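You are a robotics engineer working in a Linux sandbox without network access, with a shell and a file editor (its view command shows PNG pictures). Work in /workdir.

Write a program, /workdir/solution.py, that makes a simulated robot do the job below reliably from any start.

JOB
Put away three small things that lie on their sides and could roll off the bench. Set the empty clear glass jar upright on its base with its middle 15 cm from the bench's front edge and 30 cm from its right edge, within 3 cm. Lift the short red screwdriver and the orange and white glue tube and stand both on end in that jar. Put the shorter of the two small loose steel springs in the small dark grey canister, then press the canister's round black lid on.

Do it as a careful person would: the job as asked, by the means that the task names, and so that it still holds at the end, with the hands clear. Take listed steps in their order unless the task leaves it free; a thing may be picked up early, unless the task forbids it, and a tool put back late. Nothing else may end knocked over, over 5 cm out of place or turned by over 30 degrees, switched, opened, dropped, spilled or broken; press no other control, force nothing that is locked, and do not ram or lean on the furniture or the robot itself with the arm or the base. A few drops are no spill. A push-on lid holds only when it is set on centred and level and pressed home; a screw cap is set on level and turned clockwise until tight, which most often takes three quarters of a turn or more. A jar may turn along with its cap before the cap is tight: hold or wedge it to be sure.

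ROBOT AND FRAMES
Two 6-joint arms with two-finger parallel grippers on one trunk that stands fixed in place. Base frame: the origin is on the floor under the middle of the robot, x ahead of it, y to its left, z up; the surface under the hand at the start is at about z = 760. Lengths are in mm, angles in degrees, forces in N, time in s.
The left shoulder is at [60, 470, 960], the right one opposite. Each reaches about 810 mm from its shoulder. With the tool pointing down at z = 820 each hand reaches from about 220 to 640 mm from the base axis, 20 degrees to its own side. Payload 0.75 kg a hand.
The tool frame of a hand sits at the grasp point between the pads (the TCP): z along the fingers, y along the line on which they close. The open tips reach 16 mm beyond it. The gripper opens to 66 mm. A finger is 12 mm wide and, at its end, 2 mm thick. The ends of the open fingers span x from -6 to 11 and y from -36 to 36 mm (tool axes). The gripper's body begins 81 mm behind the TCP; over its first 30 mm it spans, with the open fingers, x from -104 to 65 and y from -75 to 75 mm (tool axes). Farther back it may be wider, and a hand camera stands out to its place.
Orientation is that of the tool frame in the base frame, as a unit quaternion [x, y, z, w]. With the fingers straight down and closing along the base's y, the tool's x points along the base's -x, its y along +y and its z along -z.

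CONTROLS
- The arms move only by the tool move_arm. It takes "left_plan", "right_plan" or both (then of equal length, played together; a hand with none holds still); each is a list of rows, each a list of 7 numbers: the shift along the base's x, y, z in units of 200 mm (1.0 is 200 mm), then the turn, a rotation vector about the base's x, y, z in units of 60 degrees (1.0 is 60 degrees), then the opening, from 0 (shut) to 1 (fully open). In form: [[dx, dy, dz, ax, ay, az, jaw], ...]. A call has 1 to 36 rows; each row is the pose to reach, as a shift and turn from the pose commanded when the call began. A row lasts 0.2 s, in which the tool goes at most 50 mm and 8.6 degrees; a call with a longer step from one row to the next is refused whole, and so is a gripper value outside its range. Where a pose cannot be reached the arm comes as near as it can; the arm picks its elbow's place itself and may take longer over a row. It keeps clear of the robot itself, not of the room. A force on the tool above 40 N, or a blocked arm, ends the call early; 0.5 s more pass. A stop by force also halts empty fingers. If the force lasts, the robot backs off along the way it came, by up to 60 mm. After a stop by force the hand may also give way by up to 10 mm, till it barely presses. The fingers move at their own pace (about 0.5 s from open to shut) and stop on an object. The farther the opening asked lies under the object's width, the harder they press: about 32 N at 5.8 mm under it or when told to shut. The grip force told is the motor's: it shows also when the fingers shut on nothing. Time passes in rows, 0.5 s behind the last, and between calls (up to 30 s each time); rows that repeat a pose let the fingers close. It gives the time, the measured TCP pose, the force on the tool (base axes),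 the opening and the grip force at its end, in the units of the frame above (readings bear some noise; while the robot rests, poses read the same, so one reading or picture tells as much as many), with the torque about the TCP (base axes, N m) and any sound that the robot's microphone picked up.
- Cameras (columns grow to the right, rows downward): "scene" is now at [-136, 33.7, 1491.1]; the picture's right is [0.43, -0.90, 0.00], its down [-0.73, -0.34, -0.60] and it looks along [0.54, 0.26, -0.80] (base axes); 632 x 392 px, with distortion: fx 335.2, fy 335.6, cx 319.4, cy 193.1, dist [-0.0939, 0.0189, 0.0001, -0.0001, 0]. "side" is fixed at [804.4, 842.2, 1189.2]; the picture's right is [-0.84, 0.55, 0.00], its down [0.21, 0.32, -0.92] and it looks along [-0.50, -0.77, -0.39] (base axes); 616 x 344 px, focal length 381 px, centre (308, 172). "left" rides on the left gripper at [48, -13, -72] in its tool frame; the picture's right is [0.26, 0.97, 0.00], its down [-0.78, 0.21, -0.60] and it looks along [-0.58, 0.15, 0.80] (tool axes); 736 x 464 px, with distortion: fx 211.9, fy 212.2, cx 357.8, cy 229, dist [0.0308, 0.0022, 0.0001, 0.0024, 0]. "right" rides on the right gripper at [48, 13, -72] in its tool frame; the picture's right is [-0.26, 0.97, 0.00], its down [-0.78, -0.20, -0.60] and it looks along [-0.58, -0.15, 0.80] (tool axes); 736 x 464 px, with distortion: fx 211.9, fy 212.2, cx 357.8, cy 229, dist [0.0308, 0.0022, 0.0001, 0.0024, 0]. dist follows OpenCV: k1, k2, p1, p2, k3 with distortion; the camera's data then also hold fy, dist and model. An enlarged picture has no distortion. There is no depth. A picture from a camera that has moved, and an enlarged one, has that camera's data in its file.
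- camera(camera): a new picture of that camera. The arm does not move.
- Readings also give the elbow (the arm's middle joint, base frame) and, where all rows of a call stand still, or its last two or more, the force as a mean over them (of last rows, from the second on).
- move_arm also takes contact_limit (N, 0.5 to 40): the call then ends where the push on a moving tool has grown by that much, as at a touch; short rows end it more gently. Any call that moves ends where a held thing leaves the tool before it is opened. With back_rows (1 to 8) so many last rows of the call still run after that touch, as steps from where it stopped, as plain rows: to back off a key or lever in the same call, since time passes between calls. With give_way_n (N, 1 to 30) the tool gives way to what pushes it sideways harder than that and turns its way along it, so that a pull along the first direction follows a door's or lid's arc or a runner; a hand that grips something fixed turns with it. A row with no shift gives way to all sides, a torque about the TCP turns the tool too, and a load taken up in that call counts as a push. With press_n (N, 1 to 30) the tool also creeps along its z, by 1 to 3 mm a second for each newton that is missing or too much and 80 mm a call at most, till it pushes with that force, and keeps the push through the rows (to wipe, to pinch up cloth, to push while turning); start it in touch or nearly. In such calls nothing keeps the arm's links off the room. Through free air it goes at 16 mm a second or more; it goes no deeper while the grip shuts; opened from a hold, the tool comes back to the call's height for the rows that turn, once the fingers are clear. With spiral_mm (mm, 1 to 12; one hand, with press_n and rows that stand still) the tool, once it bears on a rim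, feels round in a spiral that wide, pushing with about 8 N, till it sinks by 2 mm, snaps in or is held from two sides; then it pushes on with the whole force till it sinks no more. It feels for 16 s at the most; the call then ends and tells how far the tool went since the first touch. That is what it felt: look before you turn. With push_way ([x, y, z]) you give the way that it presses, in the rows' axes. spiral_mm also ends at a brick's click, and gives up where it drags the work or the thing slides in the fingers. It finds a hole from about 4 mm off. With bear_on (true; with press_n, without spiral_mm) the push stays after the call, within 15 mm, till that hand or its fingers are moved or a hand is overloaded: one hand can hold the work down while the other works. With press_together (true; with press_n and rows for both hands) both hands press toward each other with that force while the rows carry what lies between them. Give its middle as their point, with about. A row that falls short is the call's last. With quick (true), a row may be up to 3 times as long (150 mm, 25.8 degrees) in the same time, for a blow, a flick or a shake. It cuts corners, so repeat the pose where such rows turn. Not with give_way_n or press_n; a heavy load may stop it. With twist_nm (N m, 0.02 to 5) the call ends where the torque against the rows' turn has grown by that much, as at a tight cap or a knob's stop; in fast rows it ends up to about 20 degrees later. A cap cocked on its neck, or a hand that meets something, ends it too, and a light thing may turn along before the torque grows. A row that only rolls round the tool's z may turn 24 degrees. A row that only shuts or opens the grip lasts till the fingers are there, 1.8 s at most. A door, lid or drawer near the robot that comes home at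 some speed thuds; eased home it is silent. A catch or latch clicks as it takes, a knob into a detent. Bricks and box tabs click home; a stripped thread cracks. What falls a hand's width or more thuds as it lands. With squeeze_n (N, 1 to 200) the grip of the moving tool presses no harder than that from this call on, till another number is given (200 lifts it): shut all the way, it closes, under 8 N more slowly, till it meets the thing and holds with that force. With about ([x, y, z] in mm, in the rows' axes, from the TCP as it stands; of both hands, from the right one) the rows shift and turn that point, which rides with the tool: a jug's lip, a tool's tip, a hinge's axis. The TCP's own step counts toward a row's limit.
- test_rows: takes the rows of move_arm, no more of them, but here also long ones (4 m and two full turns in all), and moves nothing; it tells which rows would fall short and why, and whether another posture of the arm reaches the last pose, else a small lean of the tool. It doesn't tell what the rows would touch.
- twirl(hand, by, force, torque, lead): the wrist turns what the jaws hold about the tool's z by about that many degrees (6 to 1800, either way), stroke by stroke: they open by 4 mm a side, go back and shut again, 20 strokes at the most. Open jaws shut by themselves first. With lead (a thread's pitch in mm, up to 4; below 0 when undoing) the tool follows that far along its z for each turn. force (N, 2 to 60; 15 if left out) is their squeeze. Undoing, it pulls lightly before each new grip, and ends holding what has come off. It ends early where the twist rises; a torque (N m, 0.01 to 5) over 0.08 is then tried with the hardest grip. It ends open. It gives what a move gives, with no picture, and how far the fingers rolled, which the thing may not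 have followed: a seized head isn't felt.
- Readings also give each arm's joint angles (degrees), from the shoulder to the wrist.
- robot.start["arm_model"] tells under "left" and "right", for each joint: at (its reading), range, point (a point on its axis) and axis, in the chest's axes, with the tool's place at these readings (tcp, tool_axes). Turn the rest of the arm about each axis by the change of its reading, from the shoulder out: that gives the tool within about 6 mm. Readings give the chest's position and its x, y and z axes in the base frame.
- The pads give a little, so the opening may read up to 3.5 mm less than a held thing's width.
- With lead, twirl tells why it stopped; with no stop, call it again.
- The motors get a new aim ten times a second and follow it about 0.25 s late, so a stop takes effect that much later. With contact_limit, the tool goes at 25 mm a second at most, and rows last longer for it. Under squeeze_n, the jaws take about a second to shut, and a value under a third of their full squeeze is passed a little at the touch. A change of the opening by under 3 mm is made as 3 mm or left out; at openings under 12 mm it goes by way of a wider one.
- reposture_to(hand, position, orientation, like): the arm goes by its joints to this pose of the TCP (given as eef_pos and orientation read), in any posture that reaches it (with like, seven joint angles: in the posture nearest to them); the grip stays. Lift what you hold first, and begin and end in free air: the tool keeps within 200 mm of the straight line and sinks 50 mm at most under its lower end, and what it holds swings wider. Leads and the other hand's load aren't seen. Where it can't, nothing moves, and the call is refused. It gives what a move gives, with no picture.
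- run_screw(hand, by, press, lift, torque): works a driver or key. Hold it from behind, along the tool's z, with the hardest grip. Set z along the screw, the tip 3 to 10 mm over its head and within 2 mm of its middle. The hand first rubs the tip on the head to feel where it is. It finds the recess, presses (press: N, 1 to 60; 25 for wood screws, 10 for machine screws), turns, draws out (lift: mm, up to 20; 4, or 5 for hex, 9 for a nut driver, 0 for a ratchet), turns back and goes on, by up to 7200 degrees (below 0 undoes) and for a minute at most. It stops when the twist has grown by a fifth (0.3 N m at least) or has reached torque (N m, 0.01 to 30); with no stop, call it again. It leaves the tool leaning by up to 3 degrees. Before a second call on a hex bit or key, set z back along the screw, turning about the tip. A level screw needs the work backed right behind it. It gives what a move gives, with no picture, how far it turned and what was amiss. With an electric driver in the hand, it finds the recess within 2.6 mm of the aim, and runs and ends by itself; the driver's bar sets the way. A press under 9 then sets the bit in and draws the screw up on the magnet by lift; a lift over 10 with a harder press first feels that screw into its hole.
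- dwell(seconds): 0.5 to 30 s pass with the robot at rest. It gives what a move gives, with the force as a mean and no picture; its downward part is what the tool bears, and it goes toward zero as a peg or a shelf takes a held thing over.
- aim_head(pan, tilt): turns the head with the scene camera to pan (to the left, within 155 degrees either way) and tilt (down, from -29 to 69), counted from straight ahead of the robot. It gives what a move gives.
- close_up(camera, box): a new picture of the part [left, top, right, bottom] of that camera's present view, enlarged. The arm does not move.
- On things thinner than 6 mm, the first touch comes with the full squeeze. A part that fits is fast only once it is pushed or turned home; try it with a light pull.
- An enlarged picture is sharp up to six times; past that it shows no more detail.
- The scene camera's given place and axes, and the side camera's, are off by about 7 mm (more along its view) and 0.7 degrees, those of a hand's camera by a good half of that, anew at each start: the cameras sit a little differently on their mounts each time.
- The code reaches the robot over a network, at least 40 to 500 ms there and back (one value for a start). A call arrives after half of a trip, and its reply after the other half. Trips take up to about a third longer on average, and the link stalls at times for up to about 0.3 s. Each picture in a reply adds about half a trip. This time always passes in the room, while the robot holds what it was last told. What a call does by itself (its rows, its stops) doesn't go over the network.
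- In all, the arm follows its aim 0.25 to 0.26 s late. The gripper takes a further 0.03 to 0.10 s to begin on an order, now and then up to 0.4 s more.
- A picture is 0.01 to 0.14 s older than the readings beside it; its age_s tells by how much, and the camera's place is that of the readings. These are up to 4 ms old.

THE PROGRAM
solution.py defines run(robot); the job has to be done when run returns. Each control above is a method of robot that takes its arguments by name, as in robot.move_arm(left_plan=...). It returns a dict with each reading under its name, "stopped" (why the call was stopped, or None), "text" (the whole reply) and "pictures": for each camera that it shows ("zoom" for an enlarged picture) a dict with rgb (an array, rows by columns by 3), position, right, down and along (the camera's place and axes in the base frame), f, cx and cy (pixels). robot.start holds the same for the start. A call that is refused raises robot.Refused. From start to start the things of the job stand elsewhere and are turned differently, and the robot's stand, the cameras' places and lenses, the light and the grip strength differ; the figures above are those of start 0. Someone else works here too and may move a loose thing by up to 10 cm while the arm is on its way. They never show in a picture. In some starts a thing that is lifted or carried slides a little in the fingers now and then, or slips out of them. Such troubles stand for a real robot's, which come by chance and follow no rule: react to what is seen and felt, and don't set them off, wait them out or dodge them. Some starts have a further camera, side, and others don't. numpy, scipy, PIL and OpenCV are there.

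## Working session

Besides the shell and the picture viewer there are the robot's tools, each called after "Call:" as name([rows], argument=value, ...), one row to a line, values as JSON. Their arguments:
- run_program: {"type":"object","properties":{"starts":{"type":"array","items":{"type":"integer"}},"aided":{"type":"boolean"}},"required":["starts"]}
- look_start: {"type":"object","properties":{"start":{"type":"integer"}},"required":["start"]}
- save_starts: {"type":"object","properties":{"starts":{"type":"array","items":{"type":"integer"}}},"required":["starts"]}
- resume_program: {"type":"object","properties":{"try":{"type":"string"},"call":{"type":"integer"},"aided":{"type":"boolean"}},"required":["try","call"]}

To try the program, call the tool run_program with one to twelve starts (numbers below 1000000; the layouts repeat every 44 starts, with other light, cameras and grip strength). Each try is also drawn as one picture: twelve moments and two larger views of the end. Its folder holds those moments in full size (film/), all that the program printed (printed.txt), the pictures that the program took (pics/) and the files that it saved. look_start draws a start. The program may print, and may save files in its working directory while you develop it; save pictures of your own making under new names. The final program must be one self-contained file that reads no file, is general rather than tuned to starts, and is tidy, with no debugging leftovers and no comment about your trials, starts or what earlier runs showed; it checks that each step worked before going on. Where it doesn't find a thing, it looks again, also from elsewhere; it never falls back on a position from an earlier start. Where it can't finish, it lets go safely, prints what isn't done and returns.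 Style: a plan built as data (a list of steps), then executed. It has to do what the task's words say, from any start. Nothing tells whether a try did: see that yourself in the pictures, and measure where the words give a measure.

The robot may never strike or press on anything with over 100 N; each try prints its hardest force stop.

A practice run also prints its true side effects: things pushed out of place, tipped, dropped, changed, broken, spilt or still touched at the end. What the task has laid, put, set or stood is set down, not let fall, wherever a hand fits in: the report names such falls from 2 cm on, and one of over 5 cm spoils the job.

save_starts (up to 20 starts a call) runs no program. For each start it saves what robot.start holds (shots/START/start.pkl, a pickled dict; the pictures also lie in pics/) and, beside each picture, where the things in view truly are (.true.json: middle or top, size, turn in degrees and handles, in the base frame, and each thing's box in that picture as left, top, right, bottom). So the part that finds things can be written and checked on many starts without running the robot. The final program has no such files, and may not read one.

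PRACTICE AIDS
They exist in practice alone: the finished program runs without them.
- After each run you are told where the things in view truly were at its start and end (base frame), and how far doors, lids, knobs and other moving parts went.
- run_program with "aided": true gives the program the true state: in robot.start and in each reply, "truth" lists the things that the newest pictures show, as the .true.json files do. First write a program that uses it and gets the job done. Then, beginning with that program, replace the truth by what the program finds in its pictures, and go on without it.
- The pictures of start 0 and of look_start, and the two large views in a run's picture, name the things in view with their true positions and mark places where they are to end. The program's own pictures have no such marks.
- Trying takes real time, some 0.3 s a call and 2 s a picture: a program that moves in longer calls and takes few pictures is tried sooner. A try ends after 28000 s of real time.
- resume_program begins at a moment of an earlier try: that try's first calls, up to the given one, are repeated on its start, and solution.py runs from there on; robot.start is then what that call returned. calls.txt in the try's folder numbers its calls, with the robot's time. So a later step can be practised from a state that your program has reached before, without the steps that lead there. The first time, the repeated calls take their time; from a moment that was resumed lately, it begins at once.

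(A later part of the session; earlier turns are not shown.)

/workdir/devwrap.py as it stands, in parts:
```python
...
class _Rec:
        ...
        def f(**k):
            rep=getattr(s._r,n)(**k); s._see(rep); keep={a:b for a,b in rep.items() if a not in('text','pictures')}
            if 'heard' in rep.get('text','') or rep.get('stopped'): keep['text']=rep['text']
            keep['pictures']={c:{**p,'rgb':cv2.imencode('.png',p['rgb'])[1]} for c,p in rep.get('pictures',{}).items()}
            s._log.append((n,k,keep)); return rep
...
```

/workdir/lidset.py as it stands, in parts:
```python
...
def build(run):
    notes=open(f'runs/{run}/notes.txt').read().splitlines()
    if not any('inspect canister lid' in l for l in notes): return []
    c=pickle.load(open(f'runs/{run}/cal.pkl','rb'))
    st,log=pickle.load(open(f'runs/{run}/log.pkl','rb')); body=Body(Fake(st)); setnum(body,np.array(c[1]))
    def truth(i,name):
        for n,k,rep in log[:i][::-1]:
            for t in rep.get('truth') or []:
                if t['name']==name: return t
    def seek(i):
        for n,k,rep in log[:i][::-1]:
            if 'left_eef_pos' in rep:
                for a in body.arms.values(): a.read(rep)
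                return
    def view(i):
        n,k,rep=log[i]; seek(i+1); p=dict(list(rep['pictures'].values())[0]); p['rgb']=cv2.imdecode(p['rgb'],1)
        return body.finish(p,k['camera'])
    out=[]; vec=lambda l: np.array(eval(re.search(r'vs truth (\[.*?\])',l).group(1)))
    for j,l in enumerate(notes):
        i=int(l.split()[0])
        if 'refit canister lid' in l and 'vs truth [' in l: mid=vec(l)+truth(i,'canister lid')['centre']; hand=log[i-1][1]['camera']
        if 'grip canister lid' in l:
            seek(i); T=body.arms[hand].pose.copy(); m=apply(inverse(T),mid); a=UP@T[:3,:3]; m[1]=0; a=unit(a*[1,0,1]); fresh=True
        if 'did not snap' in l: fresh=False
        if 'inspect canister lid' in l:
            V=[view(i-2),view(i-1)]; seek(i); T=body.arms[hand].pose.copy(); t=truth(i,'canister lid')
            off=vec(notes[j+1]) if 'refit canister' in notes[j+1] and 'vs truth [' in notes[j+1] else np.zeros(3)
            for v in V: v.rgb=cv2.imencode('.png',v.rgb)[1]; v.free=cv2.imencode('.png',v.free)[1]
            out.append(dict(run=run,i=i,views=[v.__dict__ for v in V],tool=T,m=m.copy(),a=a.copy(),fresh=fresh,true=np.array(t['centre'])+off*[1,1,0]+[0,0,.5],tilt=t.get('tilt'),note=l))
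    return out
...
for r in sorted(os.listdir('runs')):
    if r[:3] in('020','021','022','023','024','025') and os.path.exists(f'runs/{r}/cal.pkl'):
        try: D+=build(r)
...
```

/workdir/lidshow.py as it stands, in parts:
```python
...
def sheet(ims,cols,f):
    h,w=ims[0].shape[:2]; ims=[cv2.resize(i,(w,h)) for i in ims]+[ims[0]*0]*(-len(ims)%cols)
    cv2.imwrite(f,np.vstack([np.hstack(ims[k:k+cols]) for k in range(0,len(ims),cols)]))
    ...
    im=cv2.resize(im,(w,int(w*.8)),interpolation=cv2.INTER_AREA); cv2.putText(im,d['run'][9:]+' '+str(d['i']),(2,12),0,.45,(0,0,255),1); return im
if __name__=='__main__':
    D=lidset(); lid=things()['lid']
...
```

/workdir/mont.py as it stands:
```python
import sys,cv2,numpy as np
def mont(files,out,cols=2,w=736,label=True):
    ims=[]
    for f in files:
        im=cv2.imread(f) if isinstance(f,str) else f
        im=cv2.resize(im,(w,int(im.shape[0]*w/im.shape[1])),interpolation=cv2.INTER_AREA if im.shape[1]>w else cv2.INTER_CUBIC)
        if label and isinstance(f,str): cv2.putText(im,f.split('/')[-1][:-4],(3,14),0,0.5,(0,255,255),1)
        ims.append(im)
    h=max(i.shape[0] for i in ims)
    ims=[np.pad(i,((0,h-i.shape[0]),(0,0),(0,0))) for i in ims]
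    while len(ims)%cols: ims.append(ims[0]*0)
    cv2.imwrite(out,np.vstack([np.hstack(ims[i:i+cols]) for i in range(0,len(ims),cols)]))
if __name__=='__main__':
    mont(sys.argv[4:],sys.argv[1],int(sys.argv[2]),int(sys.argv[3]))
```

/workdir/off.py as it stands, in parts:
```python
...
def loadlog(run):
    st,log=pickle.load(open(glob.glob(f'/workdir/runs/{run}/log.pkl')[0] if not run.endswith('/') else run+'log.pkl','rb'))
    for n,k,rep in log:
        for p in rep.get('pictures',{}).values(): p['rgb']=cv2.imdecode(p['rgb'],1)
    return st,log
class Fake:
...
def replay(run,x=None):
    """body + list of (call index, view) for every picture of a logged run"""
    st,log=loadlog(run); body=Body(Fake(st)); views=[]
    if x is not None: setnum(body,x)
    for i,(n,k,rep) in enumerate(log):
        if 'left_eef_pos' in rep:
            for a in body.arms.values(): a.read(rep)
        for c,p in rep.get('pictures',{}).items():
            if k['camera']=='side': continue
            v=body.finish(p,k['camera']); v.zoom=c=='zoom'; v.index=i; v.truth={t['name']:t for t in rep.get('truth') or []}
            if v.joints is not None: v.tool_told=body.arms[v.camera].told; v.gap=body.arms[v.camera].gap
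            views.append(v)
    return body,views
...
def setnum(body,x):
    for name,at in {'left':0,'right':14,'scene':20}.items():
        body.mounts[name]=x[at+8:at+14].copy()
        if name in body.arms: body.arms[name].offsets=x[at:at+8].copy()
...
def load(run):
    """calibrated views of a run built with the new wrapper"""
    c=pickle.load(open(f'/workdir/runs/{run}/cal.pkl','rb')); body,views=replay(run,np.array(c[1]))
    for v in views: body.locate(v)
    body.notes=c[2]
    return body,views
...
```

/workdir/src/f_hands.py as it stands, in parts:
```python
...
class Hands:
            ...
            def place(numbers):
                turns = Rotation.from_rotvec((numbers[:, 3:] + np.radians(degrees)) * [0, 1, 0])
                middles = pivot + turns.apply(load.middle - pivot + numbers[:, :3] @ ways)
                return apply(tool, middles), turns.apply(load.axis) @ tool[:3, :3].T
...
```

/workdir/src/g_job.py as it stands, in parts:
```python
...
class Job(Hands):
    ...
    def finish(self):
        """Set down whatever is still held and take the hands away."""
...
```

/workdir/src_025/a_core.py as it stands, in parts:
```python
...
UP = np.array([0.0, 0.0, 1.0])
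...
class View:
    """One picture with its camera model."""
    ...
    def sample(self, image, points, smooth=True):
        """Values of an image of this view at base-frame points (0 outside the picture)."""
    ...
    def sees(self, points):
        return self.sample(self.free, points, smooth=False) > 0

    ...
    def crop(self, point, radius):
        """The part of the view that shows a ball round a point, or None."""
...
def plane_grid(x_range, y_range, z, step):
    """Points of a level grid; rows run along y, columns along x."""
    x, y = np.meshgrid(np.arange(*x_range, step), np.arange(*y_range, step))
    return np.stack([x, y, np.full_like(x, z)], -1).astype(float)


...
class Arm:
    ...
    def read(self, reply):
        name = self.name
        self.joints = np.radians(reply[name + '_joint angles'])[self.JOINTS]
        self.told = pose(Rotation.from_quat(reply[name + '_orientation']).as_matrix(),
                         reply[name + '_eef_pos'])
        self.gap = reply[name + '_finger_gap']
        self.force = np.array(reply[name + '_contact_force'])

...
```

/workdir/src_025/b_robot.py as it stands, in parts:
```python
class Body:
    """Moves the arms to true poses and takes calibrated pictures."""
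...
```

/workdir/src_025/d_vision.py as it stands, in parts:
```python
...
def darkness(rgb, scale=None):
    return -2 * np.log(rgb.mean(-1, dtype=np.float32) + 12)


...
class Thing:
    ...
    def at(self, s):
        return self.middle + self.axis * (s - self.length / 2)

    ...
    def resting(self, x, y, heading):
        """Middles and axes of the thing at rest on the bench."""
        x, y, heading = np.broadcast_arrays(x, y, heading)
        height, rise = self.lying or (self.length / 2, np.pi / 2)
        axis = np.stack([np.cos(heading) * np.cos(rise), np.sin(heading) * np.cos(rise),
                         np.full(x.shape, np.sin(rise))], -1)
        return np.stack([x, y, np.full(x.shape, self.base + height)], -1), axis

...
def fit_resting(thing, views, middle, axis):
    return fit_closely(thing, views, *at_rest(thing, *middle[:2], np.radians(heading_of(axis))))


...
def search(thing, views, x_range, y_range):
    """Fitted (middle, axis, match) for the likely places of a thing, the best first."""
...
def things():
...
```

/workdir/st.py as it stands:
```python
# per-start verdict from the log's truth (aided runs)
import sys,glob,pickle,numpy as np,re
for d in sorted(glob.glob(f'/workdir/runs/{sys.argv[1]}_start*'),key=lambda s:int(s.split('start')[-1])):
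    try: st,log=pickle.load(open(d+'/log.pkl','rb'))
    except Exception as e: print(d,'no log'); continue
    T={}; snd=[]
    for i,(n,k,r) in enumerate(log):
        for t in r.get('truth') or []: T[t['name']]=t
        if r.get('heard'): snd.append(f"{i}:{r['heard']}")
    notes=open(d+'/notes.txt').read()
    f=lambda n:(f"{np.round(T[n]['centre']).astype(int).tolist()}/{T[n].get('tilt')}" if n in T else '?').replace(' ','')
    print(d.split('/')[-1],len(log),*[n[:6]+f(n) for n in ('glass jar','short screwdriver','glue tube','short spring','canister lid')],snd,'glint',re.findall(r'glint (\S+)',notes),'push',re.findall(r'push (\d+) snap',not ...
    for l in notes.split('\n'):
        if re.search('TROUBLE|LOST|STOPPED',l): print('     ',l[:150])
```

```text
truly, at the end (base frame, mm): glass jar middle [367.0, 96.0, 792.0], turned 30.0 degrees; workbench end top [300.0, 0.0, 760.0], turned -90.0 degrees; short screwdriver middle [361.0, 108.0, 811.0], turned -142.0 degrees; glue tube middle [372.0, 86.0, 795.0], turned 143.0 degrees; short spring middle [292.0, 16.0, 777.0], turned -139.0 degrees; canister middle [291.0, 12.0, 784.0], turned 8.0 degrees; insulating tape middle [393.0, 408.0, 786.0], turned -90.0 degrees; soldering iron middle [410.0, 295.0, 837.0], turned 28.0 degrees; insulating tape middle [402.0, 395.0, 768.0], turned -90.0 degrees; long-nose pliers middle [468.0, 464.0, 766.0], turned -173.0 degrees; long-nose pliers handle middle [449.0, 448.0, 766.0], turned to -0.0 degrees (shut 0.0, open 28.0); sixth tuner key middle [509.0, 550.0, 795.0], turned to -0.0 degrees (shut 0.0, open 360.0); large screwdriver middle [541.0, 548.0, 773.0], turned -65.0 degrees; guitar string middle [352.0, 677.0, 777.0]; fifth tuner key middle [536.0, 537.0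, 795.0], turned to -0.0 degrees (shut 0.0, open 360.0); tape scrap middle [447.0, 382.0, 766.0], turned -90.0 degrees
truly, parts that move: slip-joint pliers handle turns from 0 (shut) to 28 (open) degrees: 0 at the start, 0 to 0 on the way, 0 at the end; long-nose pliers handle turns from 0 (shut) to 28 (open) degrees: -0 at the start, -0 to -0 on the way, -0 at the end; sixth tuner key turns from 0 (shut) to 360 (open) degrees: -0 at the start, -0 to -0 on the way, -0 at the end; fifth tuner key turns from 0 (shut) to 360 (open) degrees: -0 at the start, -0 to -0 on the way, -0 at the end; fourth tuner key turns from 0 (shut) to 360 (open) degrees: -0 at the start, -0 to -0 on the way, -0 at the end; third tuner key turns from 0 (shut) to 360 (open) degrees: -0 at the start, -0 to -0 on the way, -0 at the end; second tuner key turns from 0 (shut) to 360 (open) degrees: -0 at the start, -0 to -0 on the way, -0 at the end; first tuner key turns from 0 (shut) to 360 (open) degrees: -0 at the start, -0 to -0 on the way, -0 at the end
Could not stand the glue tube in the jar at this try: the glue tube slipped out of the fingers.
Could not press the lid on the canister at this try: the canister lid slipped out of the fingers.
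Could not press the lid on the canister at this try: the lid did not snap on.
Could not press the lid on the canister at this try: the lid did not snap on.
Could not press the lid on the canister at this try: the lid did not snap on.
Could not press the lid on the canister at this try: the lid did not snap on.
Could not press the lid on the canister at this try: the lid did not snap on.
Not done: press the lid on the canister.
Not done: look over the result.
real s 1343

start 146: the program ran to its end; ended at 781 s after 477 calls; force stops 0; side effects: none; picture: runs/027_start146/film.png
truly, at the start (base frame, mm): glass jar middle [446.0, -28.0, 792.0], turned -91.0 degrees; workbench end top [300.0, 0.0, 760.0], turned -90.0 degrees; short screwdriver middle [582.0, 403.0, 770.0], turned -99.0 degrees; glue tube middle [585.0, 439.0, 767.0], turned 23.0 degrees; short spring middle [586.0, 304.0, 764.0], turned -69.0 degrees; canister middle [270.0, 16.0, 784.0], turned 117.0 degrees; soldering iron middle [409.0, 295.0, 837.0], turned 28.0 degrees; insulating tape middle [393.0, 408.0, 786.0], turned -90.0 degrees; slip-joint pliers middle [405.0, 272.0, 768.0], turned -155.0 degrees; iron stand middle [494.0, 355.0, 807.0], turned -165.0 degrees; insulating tape middle [402.0, 395.0, 768.0], turned -90.0 degrees; slip-joint pliers handle middle [395.0, 246.0, 768.0], turned to 0.0 degrees (shut 0.0, open 28.0); tape scrap middle [447.0, 382.0, 766.0], turned -90.0 degrees; handle rest middle [289.0, 230.0, 808.0], turned -152.0 degrees; canister lid middle [320.0, -110.0, 763.0], turned -90.0 degrees; long-nose pliers handle middle [449.0, 448.0, 766.0], turned to -0.0 degrees (shut 0.0, open 28.0)
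truly, at the end (base frame, mm): glass jar middle [358.0, 108.0, 792.0], turned -81.0 degrees; workbench end top [300.0, 0.0, 760.0], turned -90.0 degrees; short screwdriver middle [350.0, 119.0, 811.0], turned -86.0 degrees; glue tube middle [362.0, 101.0, 795.0], turned 18.0 degrees; short spring middle [272.0, 14.0, 777.0], turned 44.0 degrees; canister middle [270.0, 9.0, 784.0], turned 117.0 degrees; insulating tape middle [393.0, 408.0, 786.0], turned -90.0 degrees; soldering iron middle [410.0, 295.0, 837.0], turned 28.0 degrees; guitar string middle [351.0, 609.0, 767.0]; insulating tape middle [402.0, 395.0, 768.0], turned -90.0 degrees; long-nose pliers middle [468.0, 464.0, 766.0], turned -173.0 degrees; long-nose pliers handle middle [449.0, 448.0, 766.0], turned to -0.0 degrees (shut 0.0, open 28.0); large screwdriver middle [541.0, 548.0, 773.0], turned -65.0 degrees; sixth tuner key middle [509.0, 550.0, 795.0], turned to -0.0 degrees (shut 0.0, open 360.0); guitar string middle [352.0, 677.0, 777.0]; tape scrap middle [447.0, 382.0, 766.0], turned -90.0 degrees
truly, parts that move: slip-joint pliers handle turns from 0 (shut) to 28 (open) degrees: 0 at the start, 0 to 0 on the way, 0 at the end; long-nose pliers handle turns from 0 (shut) to 28 (open) degrees: -0 at the start, -0 to -0 on the way, -0 at the end; sixth tuner key turns from 0 (shut) to 360 (open) degrees: -0 at the start, -0 to -0 on the way, -0 at the end; fifth tuner key turns from 0 (shut) to 360 (open) degrees: -0 at the start, -0 to -0 on the way, -0 at the end; fourth tuner key turns from 0 (shut) to 360 (open) degrees: -0 at the start, -0 to -0 on the way, -0 at the end; third tuner key turns from 0 (shut) to 360 (open) degrees: -0 at the start, -0 to -0 on the way, -0 at the end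; second tuner key turns from 0 (shut) to 360 (open) degrees: -0 at the start, -0 to -0 on the way, -0 at the end; first tuner key turns from 0 (shut) to 360 (open) degrees: -0 at the start, -0 to -0 on the way, -0 at the end
Could not stand the screwdriver in the jar at this try: the screwdriver slipped out of the fingers.
Could not stand the glue tube in the jar at this try: the glue tube slipped out of the fingers.
Could not put the short spring in the canister at this try: the short spring slipped out of the fingers.
real s 1294

start 147: the program ran to its end; ended at 1103 s after 604 calls; force stops 0; side effects: none; picture: runs/027_start147/film.png
truly, at the start (base frame, mm): glass jar middle [448.0, -32.0, 792.0], turned 57.0 degrees; workbench end top [300.0, 0.0, 760.0], turned -90.0 degrees; short screwdriver middle [582.0, 403.0, 770.0], turned -99.0 degrees; glue tube middle [585.0, 439.0, 767.0], turned 23.0 degrees; short spring middle [586.0, 304.0, 764.0], turned -69.0 degrees; canister middle [237.0, 26.0, 784.0], turned 63.0 degrees; soldering iron middle [409.0, 295.0, 837.0], turned 28.0 degrees; canister lid middle [320.0, -110.0, 763.0], turned -90.0 degrees; lid middle [542.0, -59.0, 824.0], turned -155.0 degrees; insulating tape middle [393.0, 408.0, 786.0], turned -90.0 degrees; slip-joint pliers middle [405.0, 272.0, 768.0], turned -155.0 degrees; flux jar middle [542.0, -59.0, 794.0], turned -155.0 degrees; slip-joint pliers handle middle [395.0, 246.0, 768.0], turned to 0.0 degrees (shut 0.0, open 28.0); handle rest middle [289.0, 230.0, 808.0], turned -152.0 degrees; iron stand middle [494.0, 355.0, 807.0], turned -165.0 degrees; insulating tape middle [402.0, 395.0, 768.0], turned -90.0 degrees
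truly, at the end (base frame, mm): glass jar middle [361.0, 111.0, 792.0], turned 72.0 degrees; workbench end top [300.0, 0.0, 760.0], turned -90.0 degrees; short screwdriver middle [352.0, 121.0, 811.0], turned -137.0 degrees; glue tube middle [365.0, 102.0, 795.0], turned 44.0 degrees; short spring middle [237.0, 28.0, 777.0], turned 43.0 degrees; canister middle [236.0, 31.0, 784.0], turned 62.0 degrees; insulating tape middle [393.0, 408.0, 786.0], turned -90.0 degrees; guitar string middle [351.0, 609.0, 767.0]; soldering iron middle [409.0, 295.0, 837.0], turned 28.0 degrees; long-nose pliers middle [468.0, 464.0, 766.0], turned -173.0 degrees; insulating tape middle [402.0, 395.0, 768.0], turned -90.0 degrees; long-nose pliers handle middle [449.0, 448.0, 766.0], turned to -0.0 degrees (shut 0.0, open 28.0); sixth tuner key middle [509.0, 550.0, 795.0], turned to -0.0 degrees (shut 0.0, open 360.0); large screwdriver middle [541.0, 548.0, 773.0], turned -65.0 degrees; guitar string middle [352.0, 677.0, 777.0]; fifth tuner key middle [536.0, 537.0, 795.0], turned to -0.0 degrees (shut 0.0, open 360.0)
truly, parts that move: slip-joint pliers handle turns from 0 (shut) to 28 (open) degrees: 0 at the start, 0 to 0 on the way, 0 at the end; long-nose pliers handle turns from 0 (shut) to 28 (open) degrees: -0 at the start, -0 to -0 on the way, -0 at the end; sixth tuner key turns from 0 (shut) to 360 (open) degrees: -0 at the start, -0 to -0 on the way, -0 at the end; fifth tuner key turns from 0 (shut) to 360 (open) degrees: -0 at the start, -0 to -0 on the way, -0 at the end; fourth tuner key turns from 0 (shut) to 360 (open) degrees: -0 at the start, -0 to -0 on the way, -0 at the end; third tuner key turns from 0 (shut) to 360 (open) degrees: -0 at the start, -0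 to -0 on the way, -0 at the end; second tuner key turns from 0 (shut) to 360 (open) degrees: -0 at the start, -0 to -0 on the way, -0 at the end; first tuner key turns from 0 (shut) to 360 (open) degrees: -0 at the start, -0 to -0 on the way, -0 at the end
Could not stand the glue tube in the jar at this try: the glue tube slipped out of the fingers.
Could not put the short spring in the canister at this try: the short spring slipped out of the fingers.
Could not put the short spring in the canister at this try: the short spring was not found.
Could not press the lid on the canister at this try: the canister lid slipped out of the fingers.
Could not press the lid on the canister at this try: the canister has been moved.
real s 1563
```

```bash
cd /workdir; export OMP_NUM_THREADS=1; python3 st.py 027 | grep -v TROUBLE | cut -c1-200; echo; awk '/FAULT spring/{f=1} f' runs/027_start143/notes.txt | cut -c1-170 | head -22; echo; awk '/FAULT lid/{f=1} f' runs/027_start138/notes.txt | cut -c1-190 | head -50; python3 jumps.py 027 | grep -E '138|144|147' | cut -c1-400
```

```text
027_start136 481 glass [406,106,792]/0 short [398,117,811]/180 glue t[412,100,795]/180 short [410,-58,777]/180 canist[409,-59,809]/0 ['465:snap'] glint ['1.46'] push ['12']
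      118 LOST screwdriver 0.0 [630.8 398.4 798.7] [630.0, 394.0, 770.0] tilt 83
      206 LOST glue tube 0.0 [627.4 451.1 846.6] [634.0, 438.0, 767.0] tilt 90
      328 LOST short spring 0.0 [639.5 303.1 793.7] [634.0, 303.0, 764.0] tilt 90
027_start137 588 glass [361,94,792]/0 short [354,107,811]/180 glue t[366,83,795]/180 short [288,-27,777]/180 canist[286,-31,809]/0 ['572:snap'] glint ['1.41'] push ['8']
      126 LOST screwdriver 0.0 [576.2 397.6 851.2] [582.0, 403.0, 771.0] tilt 83
      210 LOST glue tube 0.0 [578.9 445.7 801.5] [585.0, 441.0, 767.0] tilt 90
      342 LOST short spring 0.0 [597.9 296.5 855.3] [591.0, 319.0, 764.0] tilt 90
      529 LOST canister lid 0.0 [ 313.5 -107.4  851. ] [318.0, -109.0, 763.0] tilt 0
027_start138 472 glass [364,151,792]/0 short [353,161,811]/180 glue t[370,145,795]/180 short [247,-45,777]/180 canist[245,-50,809]/0 ['138:thud, thud', '456:snap'] glint ['1.1'] push ['12']
      142 LOST screwdriver 0.0 [320.1  44.9 918.1] [383.0, 57.0, 771.0] tilt 83
      373 LOST canister lid 0.0 [274.6 -14.1 850.6] [270.0, -15.0, 763.0] tilt 0
027_start139 436 glass [374,147,792]/0 short [363,157,811]/180 glue t[380,142,795]/180 short [294,140,777]/180 canist[294,139,809]/0 ['212:thud, thud', '421:snap'] glint ['1.56'] push ['8']
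      216 LOST glue tube 0.0 [327.2  49.9 915.8] [341.0, 85.0, 767.0] tilt 90
027_start140 887 glass [358,99,792]/0 short [352,112,811]/180 glue t[360,91,795]/180 short [347,-101,764]/90 canist[320,-110,763]/0 ['247:thud'] glint [] push []
      251 LOST short spring 0.0 [344.1  25.  948.3] [347.0, -101.0, 764.0] tilt 90
027_start141 386 glass [369,96,792]/0 short [380,101,811]/180 glue t[360,92,795]/180 short [288,-41,777]/26 canist[291,-43,809]/0 ['370:snap'] glint ['0.84'] push ['12']
      171 LOST screwdriver 0.0 [345.   67.2 925.2] [380.0, 101.0, 811.0] tilt 180
      332 LOST canister lid 0.0 [ 319.6 -109.   796.5] [319.0, -107.0, 763.0] tilt 0
027_start142 318 glass [358,111,792]/0 short [349,122,811]/180 glue t[368,95,795]/180 short [360,33,777]/180 canist[357,31,809]/0 ['211:thud', '302:snap'] glint ['1.23'] push ['12']
      215 LOST glue tube 0.0 [372.8  98.6 945.2] [368.0, 95.0, 795.0] tilt 180
027_start143 430 glass [360,149,792]/0 short [350,158,811]/180 glue t[364,142,795]/180 short [253,111,773]/0 canist[232,147,809]/0 ['415:snap'] glint ['0.42', '0.39', '0.58'] push ['8']
      336 LOST short spring 0.0 [254.9 109.5 872.2] [253.0, 111.0, 773.0] tilt 0
027_start144 351 glass [358,108,792]/0 short [357,121,808]/146 glue t[356,97,795]/180 short [364,-61,777]/180 canist[368,-57,809]/0 ['335:snap'] glint ['1.34'] push ['8']
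      146 LOST screwdriver 0.0 [359.2 104.7 914.9] [353.0, 114.0, 807.0] tilt 142
      305 LOST short spring 0.0 [373.7 -61.  853.9] [364.0, -61.0, 777.0] tilt 180
027_start145 548 glass [367,96,792]/0 short [361,108,811]/180 glue t[372,86,795]/180 short [292,16,777]/180 canist[339,-109,763]/180 ['235:thud'] glint ['1.18'] push []
      239 LOST glue tube 0.0 [370.2  87.7 929.8] [371.0, 86.0, 795.0] tilt 180
      315 LOST canister lid 0.0 [312.4  36.9 875.3] [335.0, 59.0, 763.0] tilt 180
027_start146 477 glass [358,108,792]/0 short [350,119,811]/180 glue t[362,101,795]/180 short [272,14,777]/0 canist[270,9,809]/0 ['461:snap'] glint ['0.74'] push ['16']
      126 LOST screwdriver 0.0 [582.6 401.5 856.2] [620.0, 395.0, 771.0] tilt 83
      223 LOST glue tube 0.0 [585.8 450.3 848.5] [596.0, 452.0, 768.0] tilt 89
      351 LOST short spring 0.3 [582.1 297.8 844.7] [584.0, 313.0, 764.0] tilt 90
027_start147 604 glass [361,111,792]/0 short [352,121,811]/180 glue t[365,102,795]/180 short [237,28,777]/180 canist[236,31,809]/0 ['190:thud, thud', '294:thud', '589:snap'] glint ['1.82'] push ['20']
      194 LOST glue tube 0.0 [347.7  -4.9 947.2] [297.0, 64.0, 767.0] tilt 90
      298 LOST short spring 0.0 [348.   20.7 921.3] [363.0, -93.0, 764.0] tilt 90
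      530 LOST canister lid 0.0 [231.9  27.  834.8] [237.0, 30.0, 810.0] tilt 0

332 FAULT spring carry
336 LOST short spring 0.0 [254.9 109.5 872.2] [253.0, 111.0, 773.0] tilt 0
336 TROUBLE the short spring slipped out of the fingers
337 == put the short spring in the canister
339 look at the canister cost 2.6 [('left', 'h-62 p0 r0', 52, 100)]
341 refit canister 0.52 by [-1.1 -0.3  0. ] vs truth [3.2, -1.5, 0.5] tilt 0/0
342 glint 0.42
342 look at the canister cost 6.6 [('left', 'h-17 p-15 r0', 46, 65)]
344 refit canister 0.48 by [0.7 0.7 0. ] vs truth [3.8, -0.8, 0.5] tilt 0/0
345 glint 0.39
345 look at the canister cost 2.7 [('left', 'h-62 p0 r0', 52, 86)]
347 refit canister 0.54 by [ 0.1 -1.1  0. ] vs truth [3.9, -1.9, 0.5] tilt 0/0
348 glint 0.58
348 == press the lid on the canister
348 bring the lid to the canister cost 15.4 [('left', 'h-64 p25 r0', 24, 51), ('left', 'h-62 p25 r0', 29, 19)]
351 refit canister lid 0.7 by [-0.1  1.5  0. ] vs truth [0.4, -1.8, 0.5] tilt 0/0
352   settle 1 1.5
353 refit canister lid 0.68 by [-0.1  0.3  0. ] vs truth [0.3, -1.5, 0.5] tilt 0/0
356   settle 3 0.7
357 down [ 0.   0.7 -0.4] [-1.7  3.6  6.8] 
358 grip canister lid gap 34.1 of 35.4 33.2 force [-4.6  3.7  6.3]
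359 reach the canister cost 1.1 [('left', 'h-62 p25 r0', 29, 21)]

369 FAULT lid carry
373 LOST canister lid 0.0 [274.6 -14.1 850.6] [270.0, -15.0, 763.0] tilt 0
373 TROUBLE the canister lid slipped out of the fingers
374 == press the lid on the canister
374 look at the canister lid cost 1.8 [('right', 'h66 p0 r0', 36, 116)]
376 refit canister lid 0.28 by [1.2 4.3 0. ] vs truth [-21.2, -28.5, 46.3] tilt 0/0
376 look round cost 1.3 [('right', 'h66 p0 r0', 43, 113)]
378 look round cost 2.2 [('right', 'h66 p0 r0', 46, 192)]
380 look round cost 4.4 [('right', 'h66 p20 r0', 46, 156)]
382 look round cost 2.3 [('right', 'h66 p0 r0', 39, 69)]
384 look round cost 2.3 [('right', 'h66 p0 r0', 50, 81)]
386 look round cost 2.3 [('right', 'h66 p0 r0', 52, 185)]
388 look round cost 2.5 [('right', 'h66 p0 r0', 37, 245)]
391 spot canister [([248.0, -48.0], 0.73), ([419.0, 120.0], 0.32), ([340.0, 125.0], 0.29)] [246.0, -48.0, 784.0] tilt 0
391 look round cost 2.5 [('right', 'h66 p0 r0', 43, 113)]
393 look round cost 2.1 [('right', 'h66 p0 r0', 46, 192)]
395 look round cost 4.3 [('right', 'h66 p20 r0', 46, 156)]
397 look round cost 2.3 [('right', 'h66 p0 r0', 39, 69)]
399 look round cost 2.3 [('right', 'h66 p0 r0', 50, 81)]
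401 look round cost 2.3 [('right', 'h66 p0 r0', 52, 185)]
403 look round cost 2.5 [('right', 'h66 p0 r0', 37, 230)]
406 spot canister lid [([271.0, -17.0], 0.62), ([246.0, -52.0], 0.39), ([238.0, -67.0], 0.37)] [270.0, -15.0, 763.0] tilt 0
406 bring the lid to the canister cost 6.9 [('right', 'h65 p0 r0', 27, 16), ('right', 'h66 p0 r0', 38, 63)]
409 refit canister lid 0.62 by [0.7 1.9 0. ] vs truth [1.7, 0.1, 0.5] tilt 0/0
410   settle 1 1.5
411 refit canister lid 0.5 by [-0.1 -0.3  0. ] vs truth [1.6, -0.2, 0.5] tilt 0/0
412   settle 1 0.9
413 down [-0.8  0.7  0.3] [ 0.9  3.6 10.2] 
414 grip canister lid gap 34.7 of 35.4 32.3 force [-2.   4.8  9.6]
415 reach the canister cost 0.0 [('right', 'h66 p0 r0', 38, 67)]
415 look at the canister cost 0.9 [('right', 'h66 p0 r0', 33, 88)]
418 inspect canister lid 0.66 [-0.  -0.4  0.6] 0.0 gap 34.4 vs truth [2.4, -1.3, -0.2] tilt 0/1
419 refit canister 0.54 by [0.4 0.7 0. ] vs truth [1.9, 0.2, 0.5] tilt 0/0
419 reach the canister cost 0.0 [('right', 'h66 p0 r0', 38, 67)]
420   settle 1 1.4
422 peek canister [(0.0, 0.0), (0.0, 0.0)]
422 TROUBLE the canister has been moved
423 == press the lid on the canister
423 look round cost 13.9 [('left', 'h-70 p20 r0', 45, 137)]
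426 look round cost 2.8 [('left', 'h-70 p0 r0', 32, 186)]
428 look round cost 5.3 [('left', 'h-70 p20 r0', 61, 189)]
430 look round cost 4.9 [('left', 'h-70 p20 r0', 38, 96)]
432 look round cost 9.6 [('left', 'h-70 p40 r0', 39, 125)]
434 look round cost 7.8 [('left', 'h-70 p40 r0', 45, 222)]
436 look round cost 6.5 [('left', 'h-70 p20 r0', 62, 245)]
439 spot canister [([248.0, -49.0], 0.79), ([417.0, 134.0], 0.19), ([327.0, -143.0], 0.15)] [246.0, -48.0, 784.0] tilt 0
439 reach the canister cost 1.8 [('right', 'h6 p0 r0', 39, 66)]
439 look at the canister cost 3.1 [('right', 'h6 p0 r0', 37, 78)]
443 inspect canister lid 0.72 [-0.  -1.   0.3] 0.0 gap 34.4 vs truth [1.6, -1.7, -0.4] tilt 1/1
444 refit canister 0.64 by [-0.1  0.1  0. ] vs truth [1.4, -0.9, 0.5] tilt 0/0
027_start138 138 canister [305, 45, 784]->[247, -46, 784]; 139 short screwdriver [364, 83, 771]->[383, 57, 771]
027_start144 179 canister [293, -30, 784]->[345, -48, 784]; 180 canister [345, -48, 784]->[368, -56, 784]
```

```bash
cd /workdir; export OMP_NUM_THREADS=1; cat > glset.py <<'E'
from off import *
import re,os
def build(run):
    notes=open(f'runs/{run}/notes.txt').read().splitlines()
    c=pickle.load(open(f'runs/{run}/cal.pkl','rb'))
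    st,log=pickle.load(open(f'runs/{run}/log.pkl','rb')); body=Body(Fake(st)); setnum(body,np.array(c[1]))
    def truth(i,name):
        for n,k,rep in log[:i][::-1]:
            for t in rep.get('truth') or []:
                if t['name']==name: return t
    def seek(i):
        for n,k,rep in log[:i][::-1]:
            if 'left_eef_pos' in rep:
                for a in body.arms.values(): a.read(rep)
                return
    def view(i):
        n,k,rep=log[i]; seek(i+1); p=dict(list(rep['pictures'].values())[0]); p['rgb']=cv2.imdecode(p['rgb'],1)
        return body.finish(p,k['camera'])
    out=[]; vec=lambda l: np.array(eval(re.search(r'vs truth (\[.*?\])',l).group(1)))
    for j,l in enumerate(notes):
        i=int(l.split()[0])
        if re.search(r'refit canister \d',l) and 'vs truth [' in l and float(l.split()[3])>.4:
            can=truth(i,'canister'); sp=truth(i+8 if 'glint' in notes[j+1] else i,'short spring'); inside=np.linalg.norm(np.array(sp['centre'])-can['centre'])<15
            v=view(i-1); t=things()['canister']; t.middle,t.axis=t.resting(*(vec(l)+can['centre'])[:2],0)
            t.middle,t.axis,s=fit_resting(t,[v],t.middle,t.axis); c2=v.crop(t.at(40),18)
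            if c2 is None: continue
            out.append(dict(run=run,i=i,view=c2.__dict__,middle=t.middle,inside=inside,free='glint' in notes[j+1],held=sp['centre'][2]>800))
    return out
D=[]
for r in sorted(os.listdir('runs')):
    if r[:3] in('022','023','024','025','027') and os.path.exists(f'runs/{r}/cal.pkl'):
        try: D+=build(r)
        except Exception as e: print(r,repr(e))
pickle.dump(D,open('glset.pkl','wb')); print(len(D))
E
python3 glset.py; cat > glshow.py <<'E'
from lidshow import *
D=pickle.load(open('glset.pkl','rb'))
for d in D:
    v=View.__new__(View); v.__dict__=d['view']; d['view']=v; t=d['can']=things()['canister']; t.middle,t.axis=d['middle'],UP
def gt(d,s):
    im=d['view'].sample(d['view'].rgb,d['can'].at(49)+plane_grid((-17,17),(-17,17),0,0.17)); im=np.ascontiguousarray((255*(im[...,::-1]/255.)**0.5).astype(np.uint8))
    cv2.putText(im,f"{d['run'][1:3]}/{d['run'][9:]} {d['i']} {s:.2f}",(2,12),0,.45,(0,0,255),1); return im
def ev(f,show=False):
    for d in D: d['s']=f(d['view'],d['can'])
    P=sorted([d for d in D if d['inside'] and d['free']],key=lambda d:d['s']); N=sorted([d for d in D if not d['inside'] and d['s']!=0],key=lambda d:-d['s'])
    print(len(P),[round(float(d['s']),2) for d in P[:12]],len(N),[round(float(d['s']),2) for d in N[:12]],np.median([d['s'] for d in N]).round(2))
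    if show: sheet([gt(d,d['s']) for d in P[:16]+N[:16]],8,'v/a.png')
if __name__=='__main__': ev(glint,True)
E
python3 glshow.py
```

```text
199
58 [0.08, 0.42, 0.74, 0.79, 0.81, 0.82, 0.83, 0.85, 0.86, 0.87, 0.87, 0.9] 61 [0.59, 0.53, 0.51, 0.49, 0.49, 0.43, 0.37, 0.27, 0.26, 0.26, 0.18, 0.15] 0.1
```

View /workdir/v/a.png

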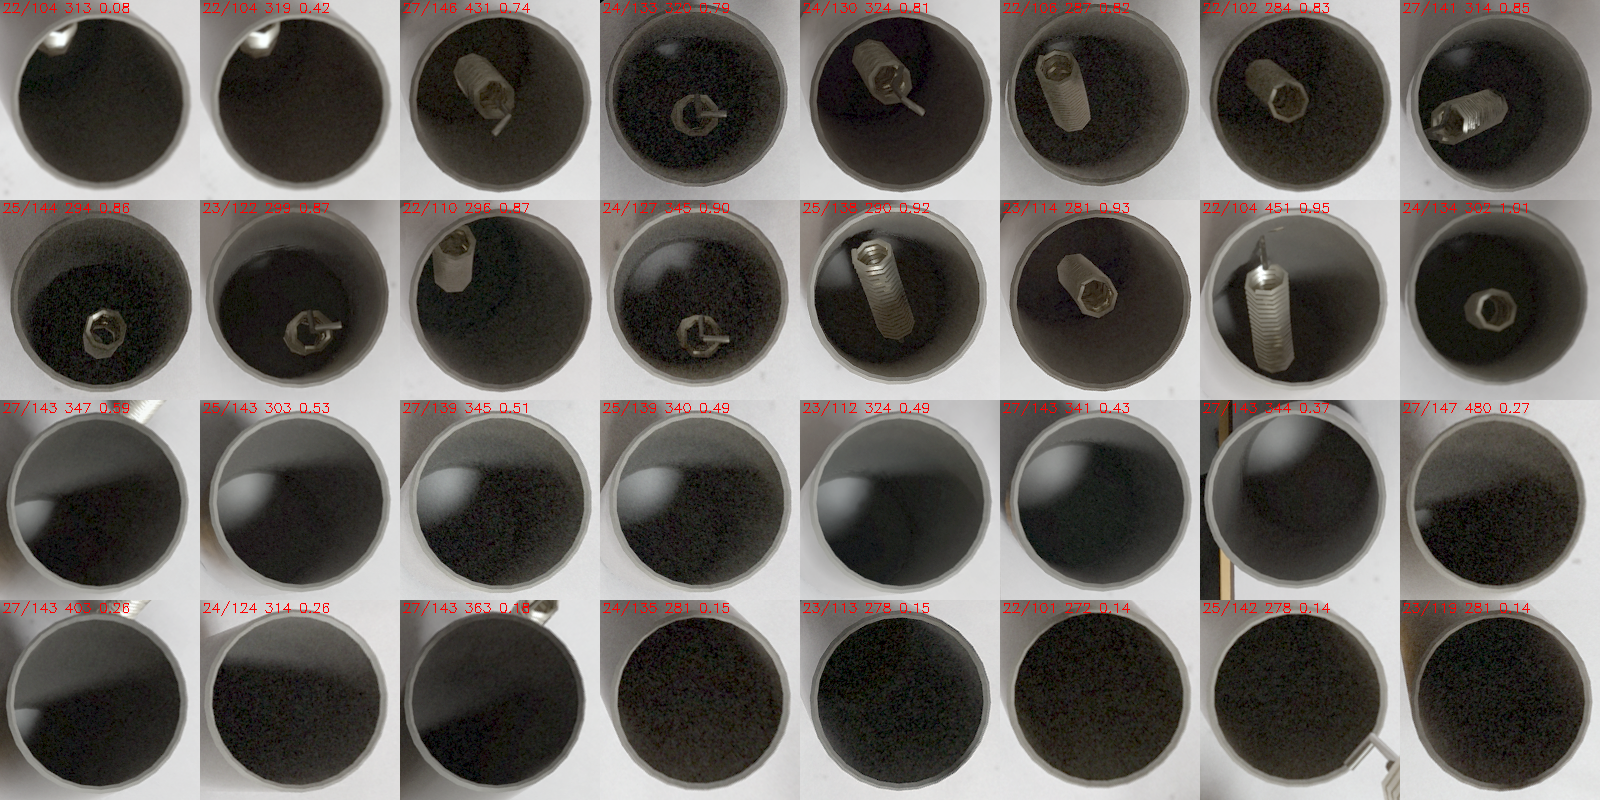

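```bash
cd /workdir; export OMP_NUM_THREADS=1; cat > gl2.py <<'E'
from glshow import *
def mk(kind,a,b,pc=98):
    def f(view,canister):
        grid = plane_grid((-13, 13), (-13, 13), 0, 0.2)
        points = canister.at(canister.length) + grid
        lower = points + (points - view.place) * 18 / (view.place[2] - points[..., 2:])
        deep = ((np.linalg.norm(grid, axis=-1) < 12) & view.sees(points) & (np.linalg.norm((lower - canister.middle)[..., :2], axis=-1) < 13))
        image = view.sample(darkness(view.rgb), points)
        if kind=='dog': r = cv2.GaussianBlur(image, None, a) - cv2.GaussianBlur(image, None, b)
        else: r=cv2.morphologyEx(cv2.GaussianBlur(image,None,b),cv2.MORPH_BLACKHAT,cv2.getStructuringElement(cv2.MORPH_ELLIPSE,(a,a)) if kind=='hat' else np.ones((a,a),np.uint8))
        return np.percentile(r[deep], pc) if deep.sum() > 2000 else 0.0
    return f
for p in [('dog',8,1.5),('dog',4,1.5),('dog',3,1),('hat',15,1.5),('hat',25,1.5),('hat',35,1.5),('hat',35,2.5),('hat',45,2),('hat',55,2),('sq',31,2),('sq',41,2),('hat',25,2,99),('hat',35,2,96)]:
    print(p,end=' '); ev(mk(*p))
E
python3 gl2.py
```

```text
('dog', 8, 1.5) 58 [0.08, 0.42, 0.74, 0.79, 0.81, 0.82, 0.83, 0.85, 0.86, 0.87, 0.87, 0.9] 61 [0.59, 0.53, 0.51, 0.49, 0.49, 0.43, 0.37, 0.27, 0.26, 0.26, 0.18, 0.15] 0.1
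('dog', 4, 1.5) 58 [0.06, 0.09, 0.44, 0.46, 0.47, 0.48, 0.49, 0.49, 0.49, 0.49, 0.52, 0.54] 61 [0.2, 0.19, 0.18, 0.18, 0.16, 0.15, 0.14, 0.13, 0.12, 0.12, 0.12, 0.12] 0.08
('dog', 3, 1) 58 [0.09, 0.12, 0.39, 0.42, 0.45, 0.46, 0.48, 0.48, 0.48, 0.49, 0.5, 0.54] 61 [0.2, 0.19, 0.18, 0.18, 0.17, 0.17, 0.16, 0.16, 0.16, 0.16, 0.16, 0.16] 0.11
('hat', 15, 1.5) 58 [0.11, 0.25, 0.46, 0.64, 0.83, 0.94, 1.02, 1.05, 1.06, 1.12, 1.13, 1.14] 61 [0.26, 0.24, 0.24, 0.24, 0.23, 0.23, 0.22, 0.22, 0.21, 0.21, 0.21, 0.21] 0.14
('hat', 25, 1.5) 58 [0.29, 0.82, 0.85, 0.98, 1.1, 1.17, 1.24, 1.33, 1.36, 1.42, 1.47, 1.56] 61 [0.78, 0.65, 0.61, 0.59, 0.54, 0.53, 0.31, 0.3, 0.28, 0.28, 0.27, 0.26] 0.19
('hat', 35, 1.5) 58 [0.7, 1.08, 1.38, 1.42, 1.44, 1.58, 1.59, 1.61, 1.61, 1.62, 1.68, 1.68] 61 [1.33, 1.33, 1.28, 1.19, 1.13, 1.0, 0.98, 0.32, 0.3, 0.3, 0.29, 0.28] 0.21
('hat', 35, 2.5) 58 [0.5, 0.98, 1.13, 1.16, 1.2, 1.23, 1.26, 1.31, 1.34, 1.35, 1.36, 1.37] 61 [1.24, 1.22, 1.19, 1.11, 0.96, 0.84, 0.83, 0.24, 0.19, 0.18, 0.17, 0.17] 0.11
('hat', 45, 2) 58 [1.05, 1.31, 1.47, 1.5, 1.53, 1.59, 1.61, 1.66, 1.68, 1.75, 1.76, 1.8] 61 [1.49, 1.43, 1.37, 1.33, 1.32, 1.29, 1.05, 0.39, 0.34, 0.26, 0.24, 0.23] 0.15
('hat', 55, 2) 58 [1.36, 1.49, 1.51, 1.52, 1.61, 1.65, 1.68, 1.72, 1.79, 1.8, 1.81, 1.84] 61 [2.3, 1.98, 1.58, 1.48, 1.48, 1.47, 1.31, 0.53, 0.45, 0.26, 0.26, 0.24] 0.17
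('sq', 31, 2) 58 [0.92, 1.3, 1.45, 1.5, 1.5, 1.52, 1.58, 1.61, 1.68, 1.68, 1.71, 1.72] 61 [1.35, 1.31, 1.28, 1.21, 1.19, 1.18, 0.91, 0.42, 0.34, 0.23, 0.23, 0.23] 0.15
('sq', 41, 2) 58 [1.07, 1.33, 1.48, 1.51, 1.6, 1.64, 1.67, 1.71, 1.74, 1.77, 1.79, 1.81] 61 [2.06, 1.61, 1.45, 1.44, 1.41, 1.36, 1.28, 0.73, 0.43, 0.3, 0.25, 0.25] 0.17
('hat', 25, 2, 99) 58 [0.62, 0.89, 1.0, 1.16, 1.24, 1.24, 1.25, 1.32, 1.33, 1.51, 1.63, 1.63] 61 [0.84, 0.71, 0.68, 0.67, 0.66, 0.58, 0.42, 0.29, 0.23, 0.23, 0.22, 0.21] 0.15
('hat', 35, 2, 96) 58 [0.09, 0.3, 1.05, 1.09, 1.13, 1.14, 1.14, 1.19, 1.24, 1.24, 1.28, 1.29] 61 [1.09, 1.07, 0.96, 0.86, 0.85, 0.6, 0.28, 0.21, 0.2, 0.2, 0.19, 0.19] 0.13
```

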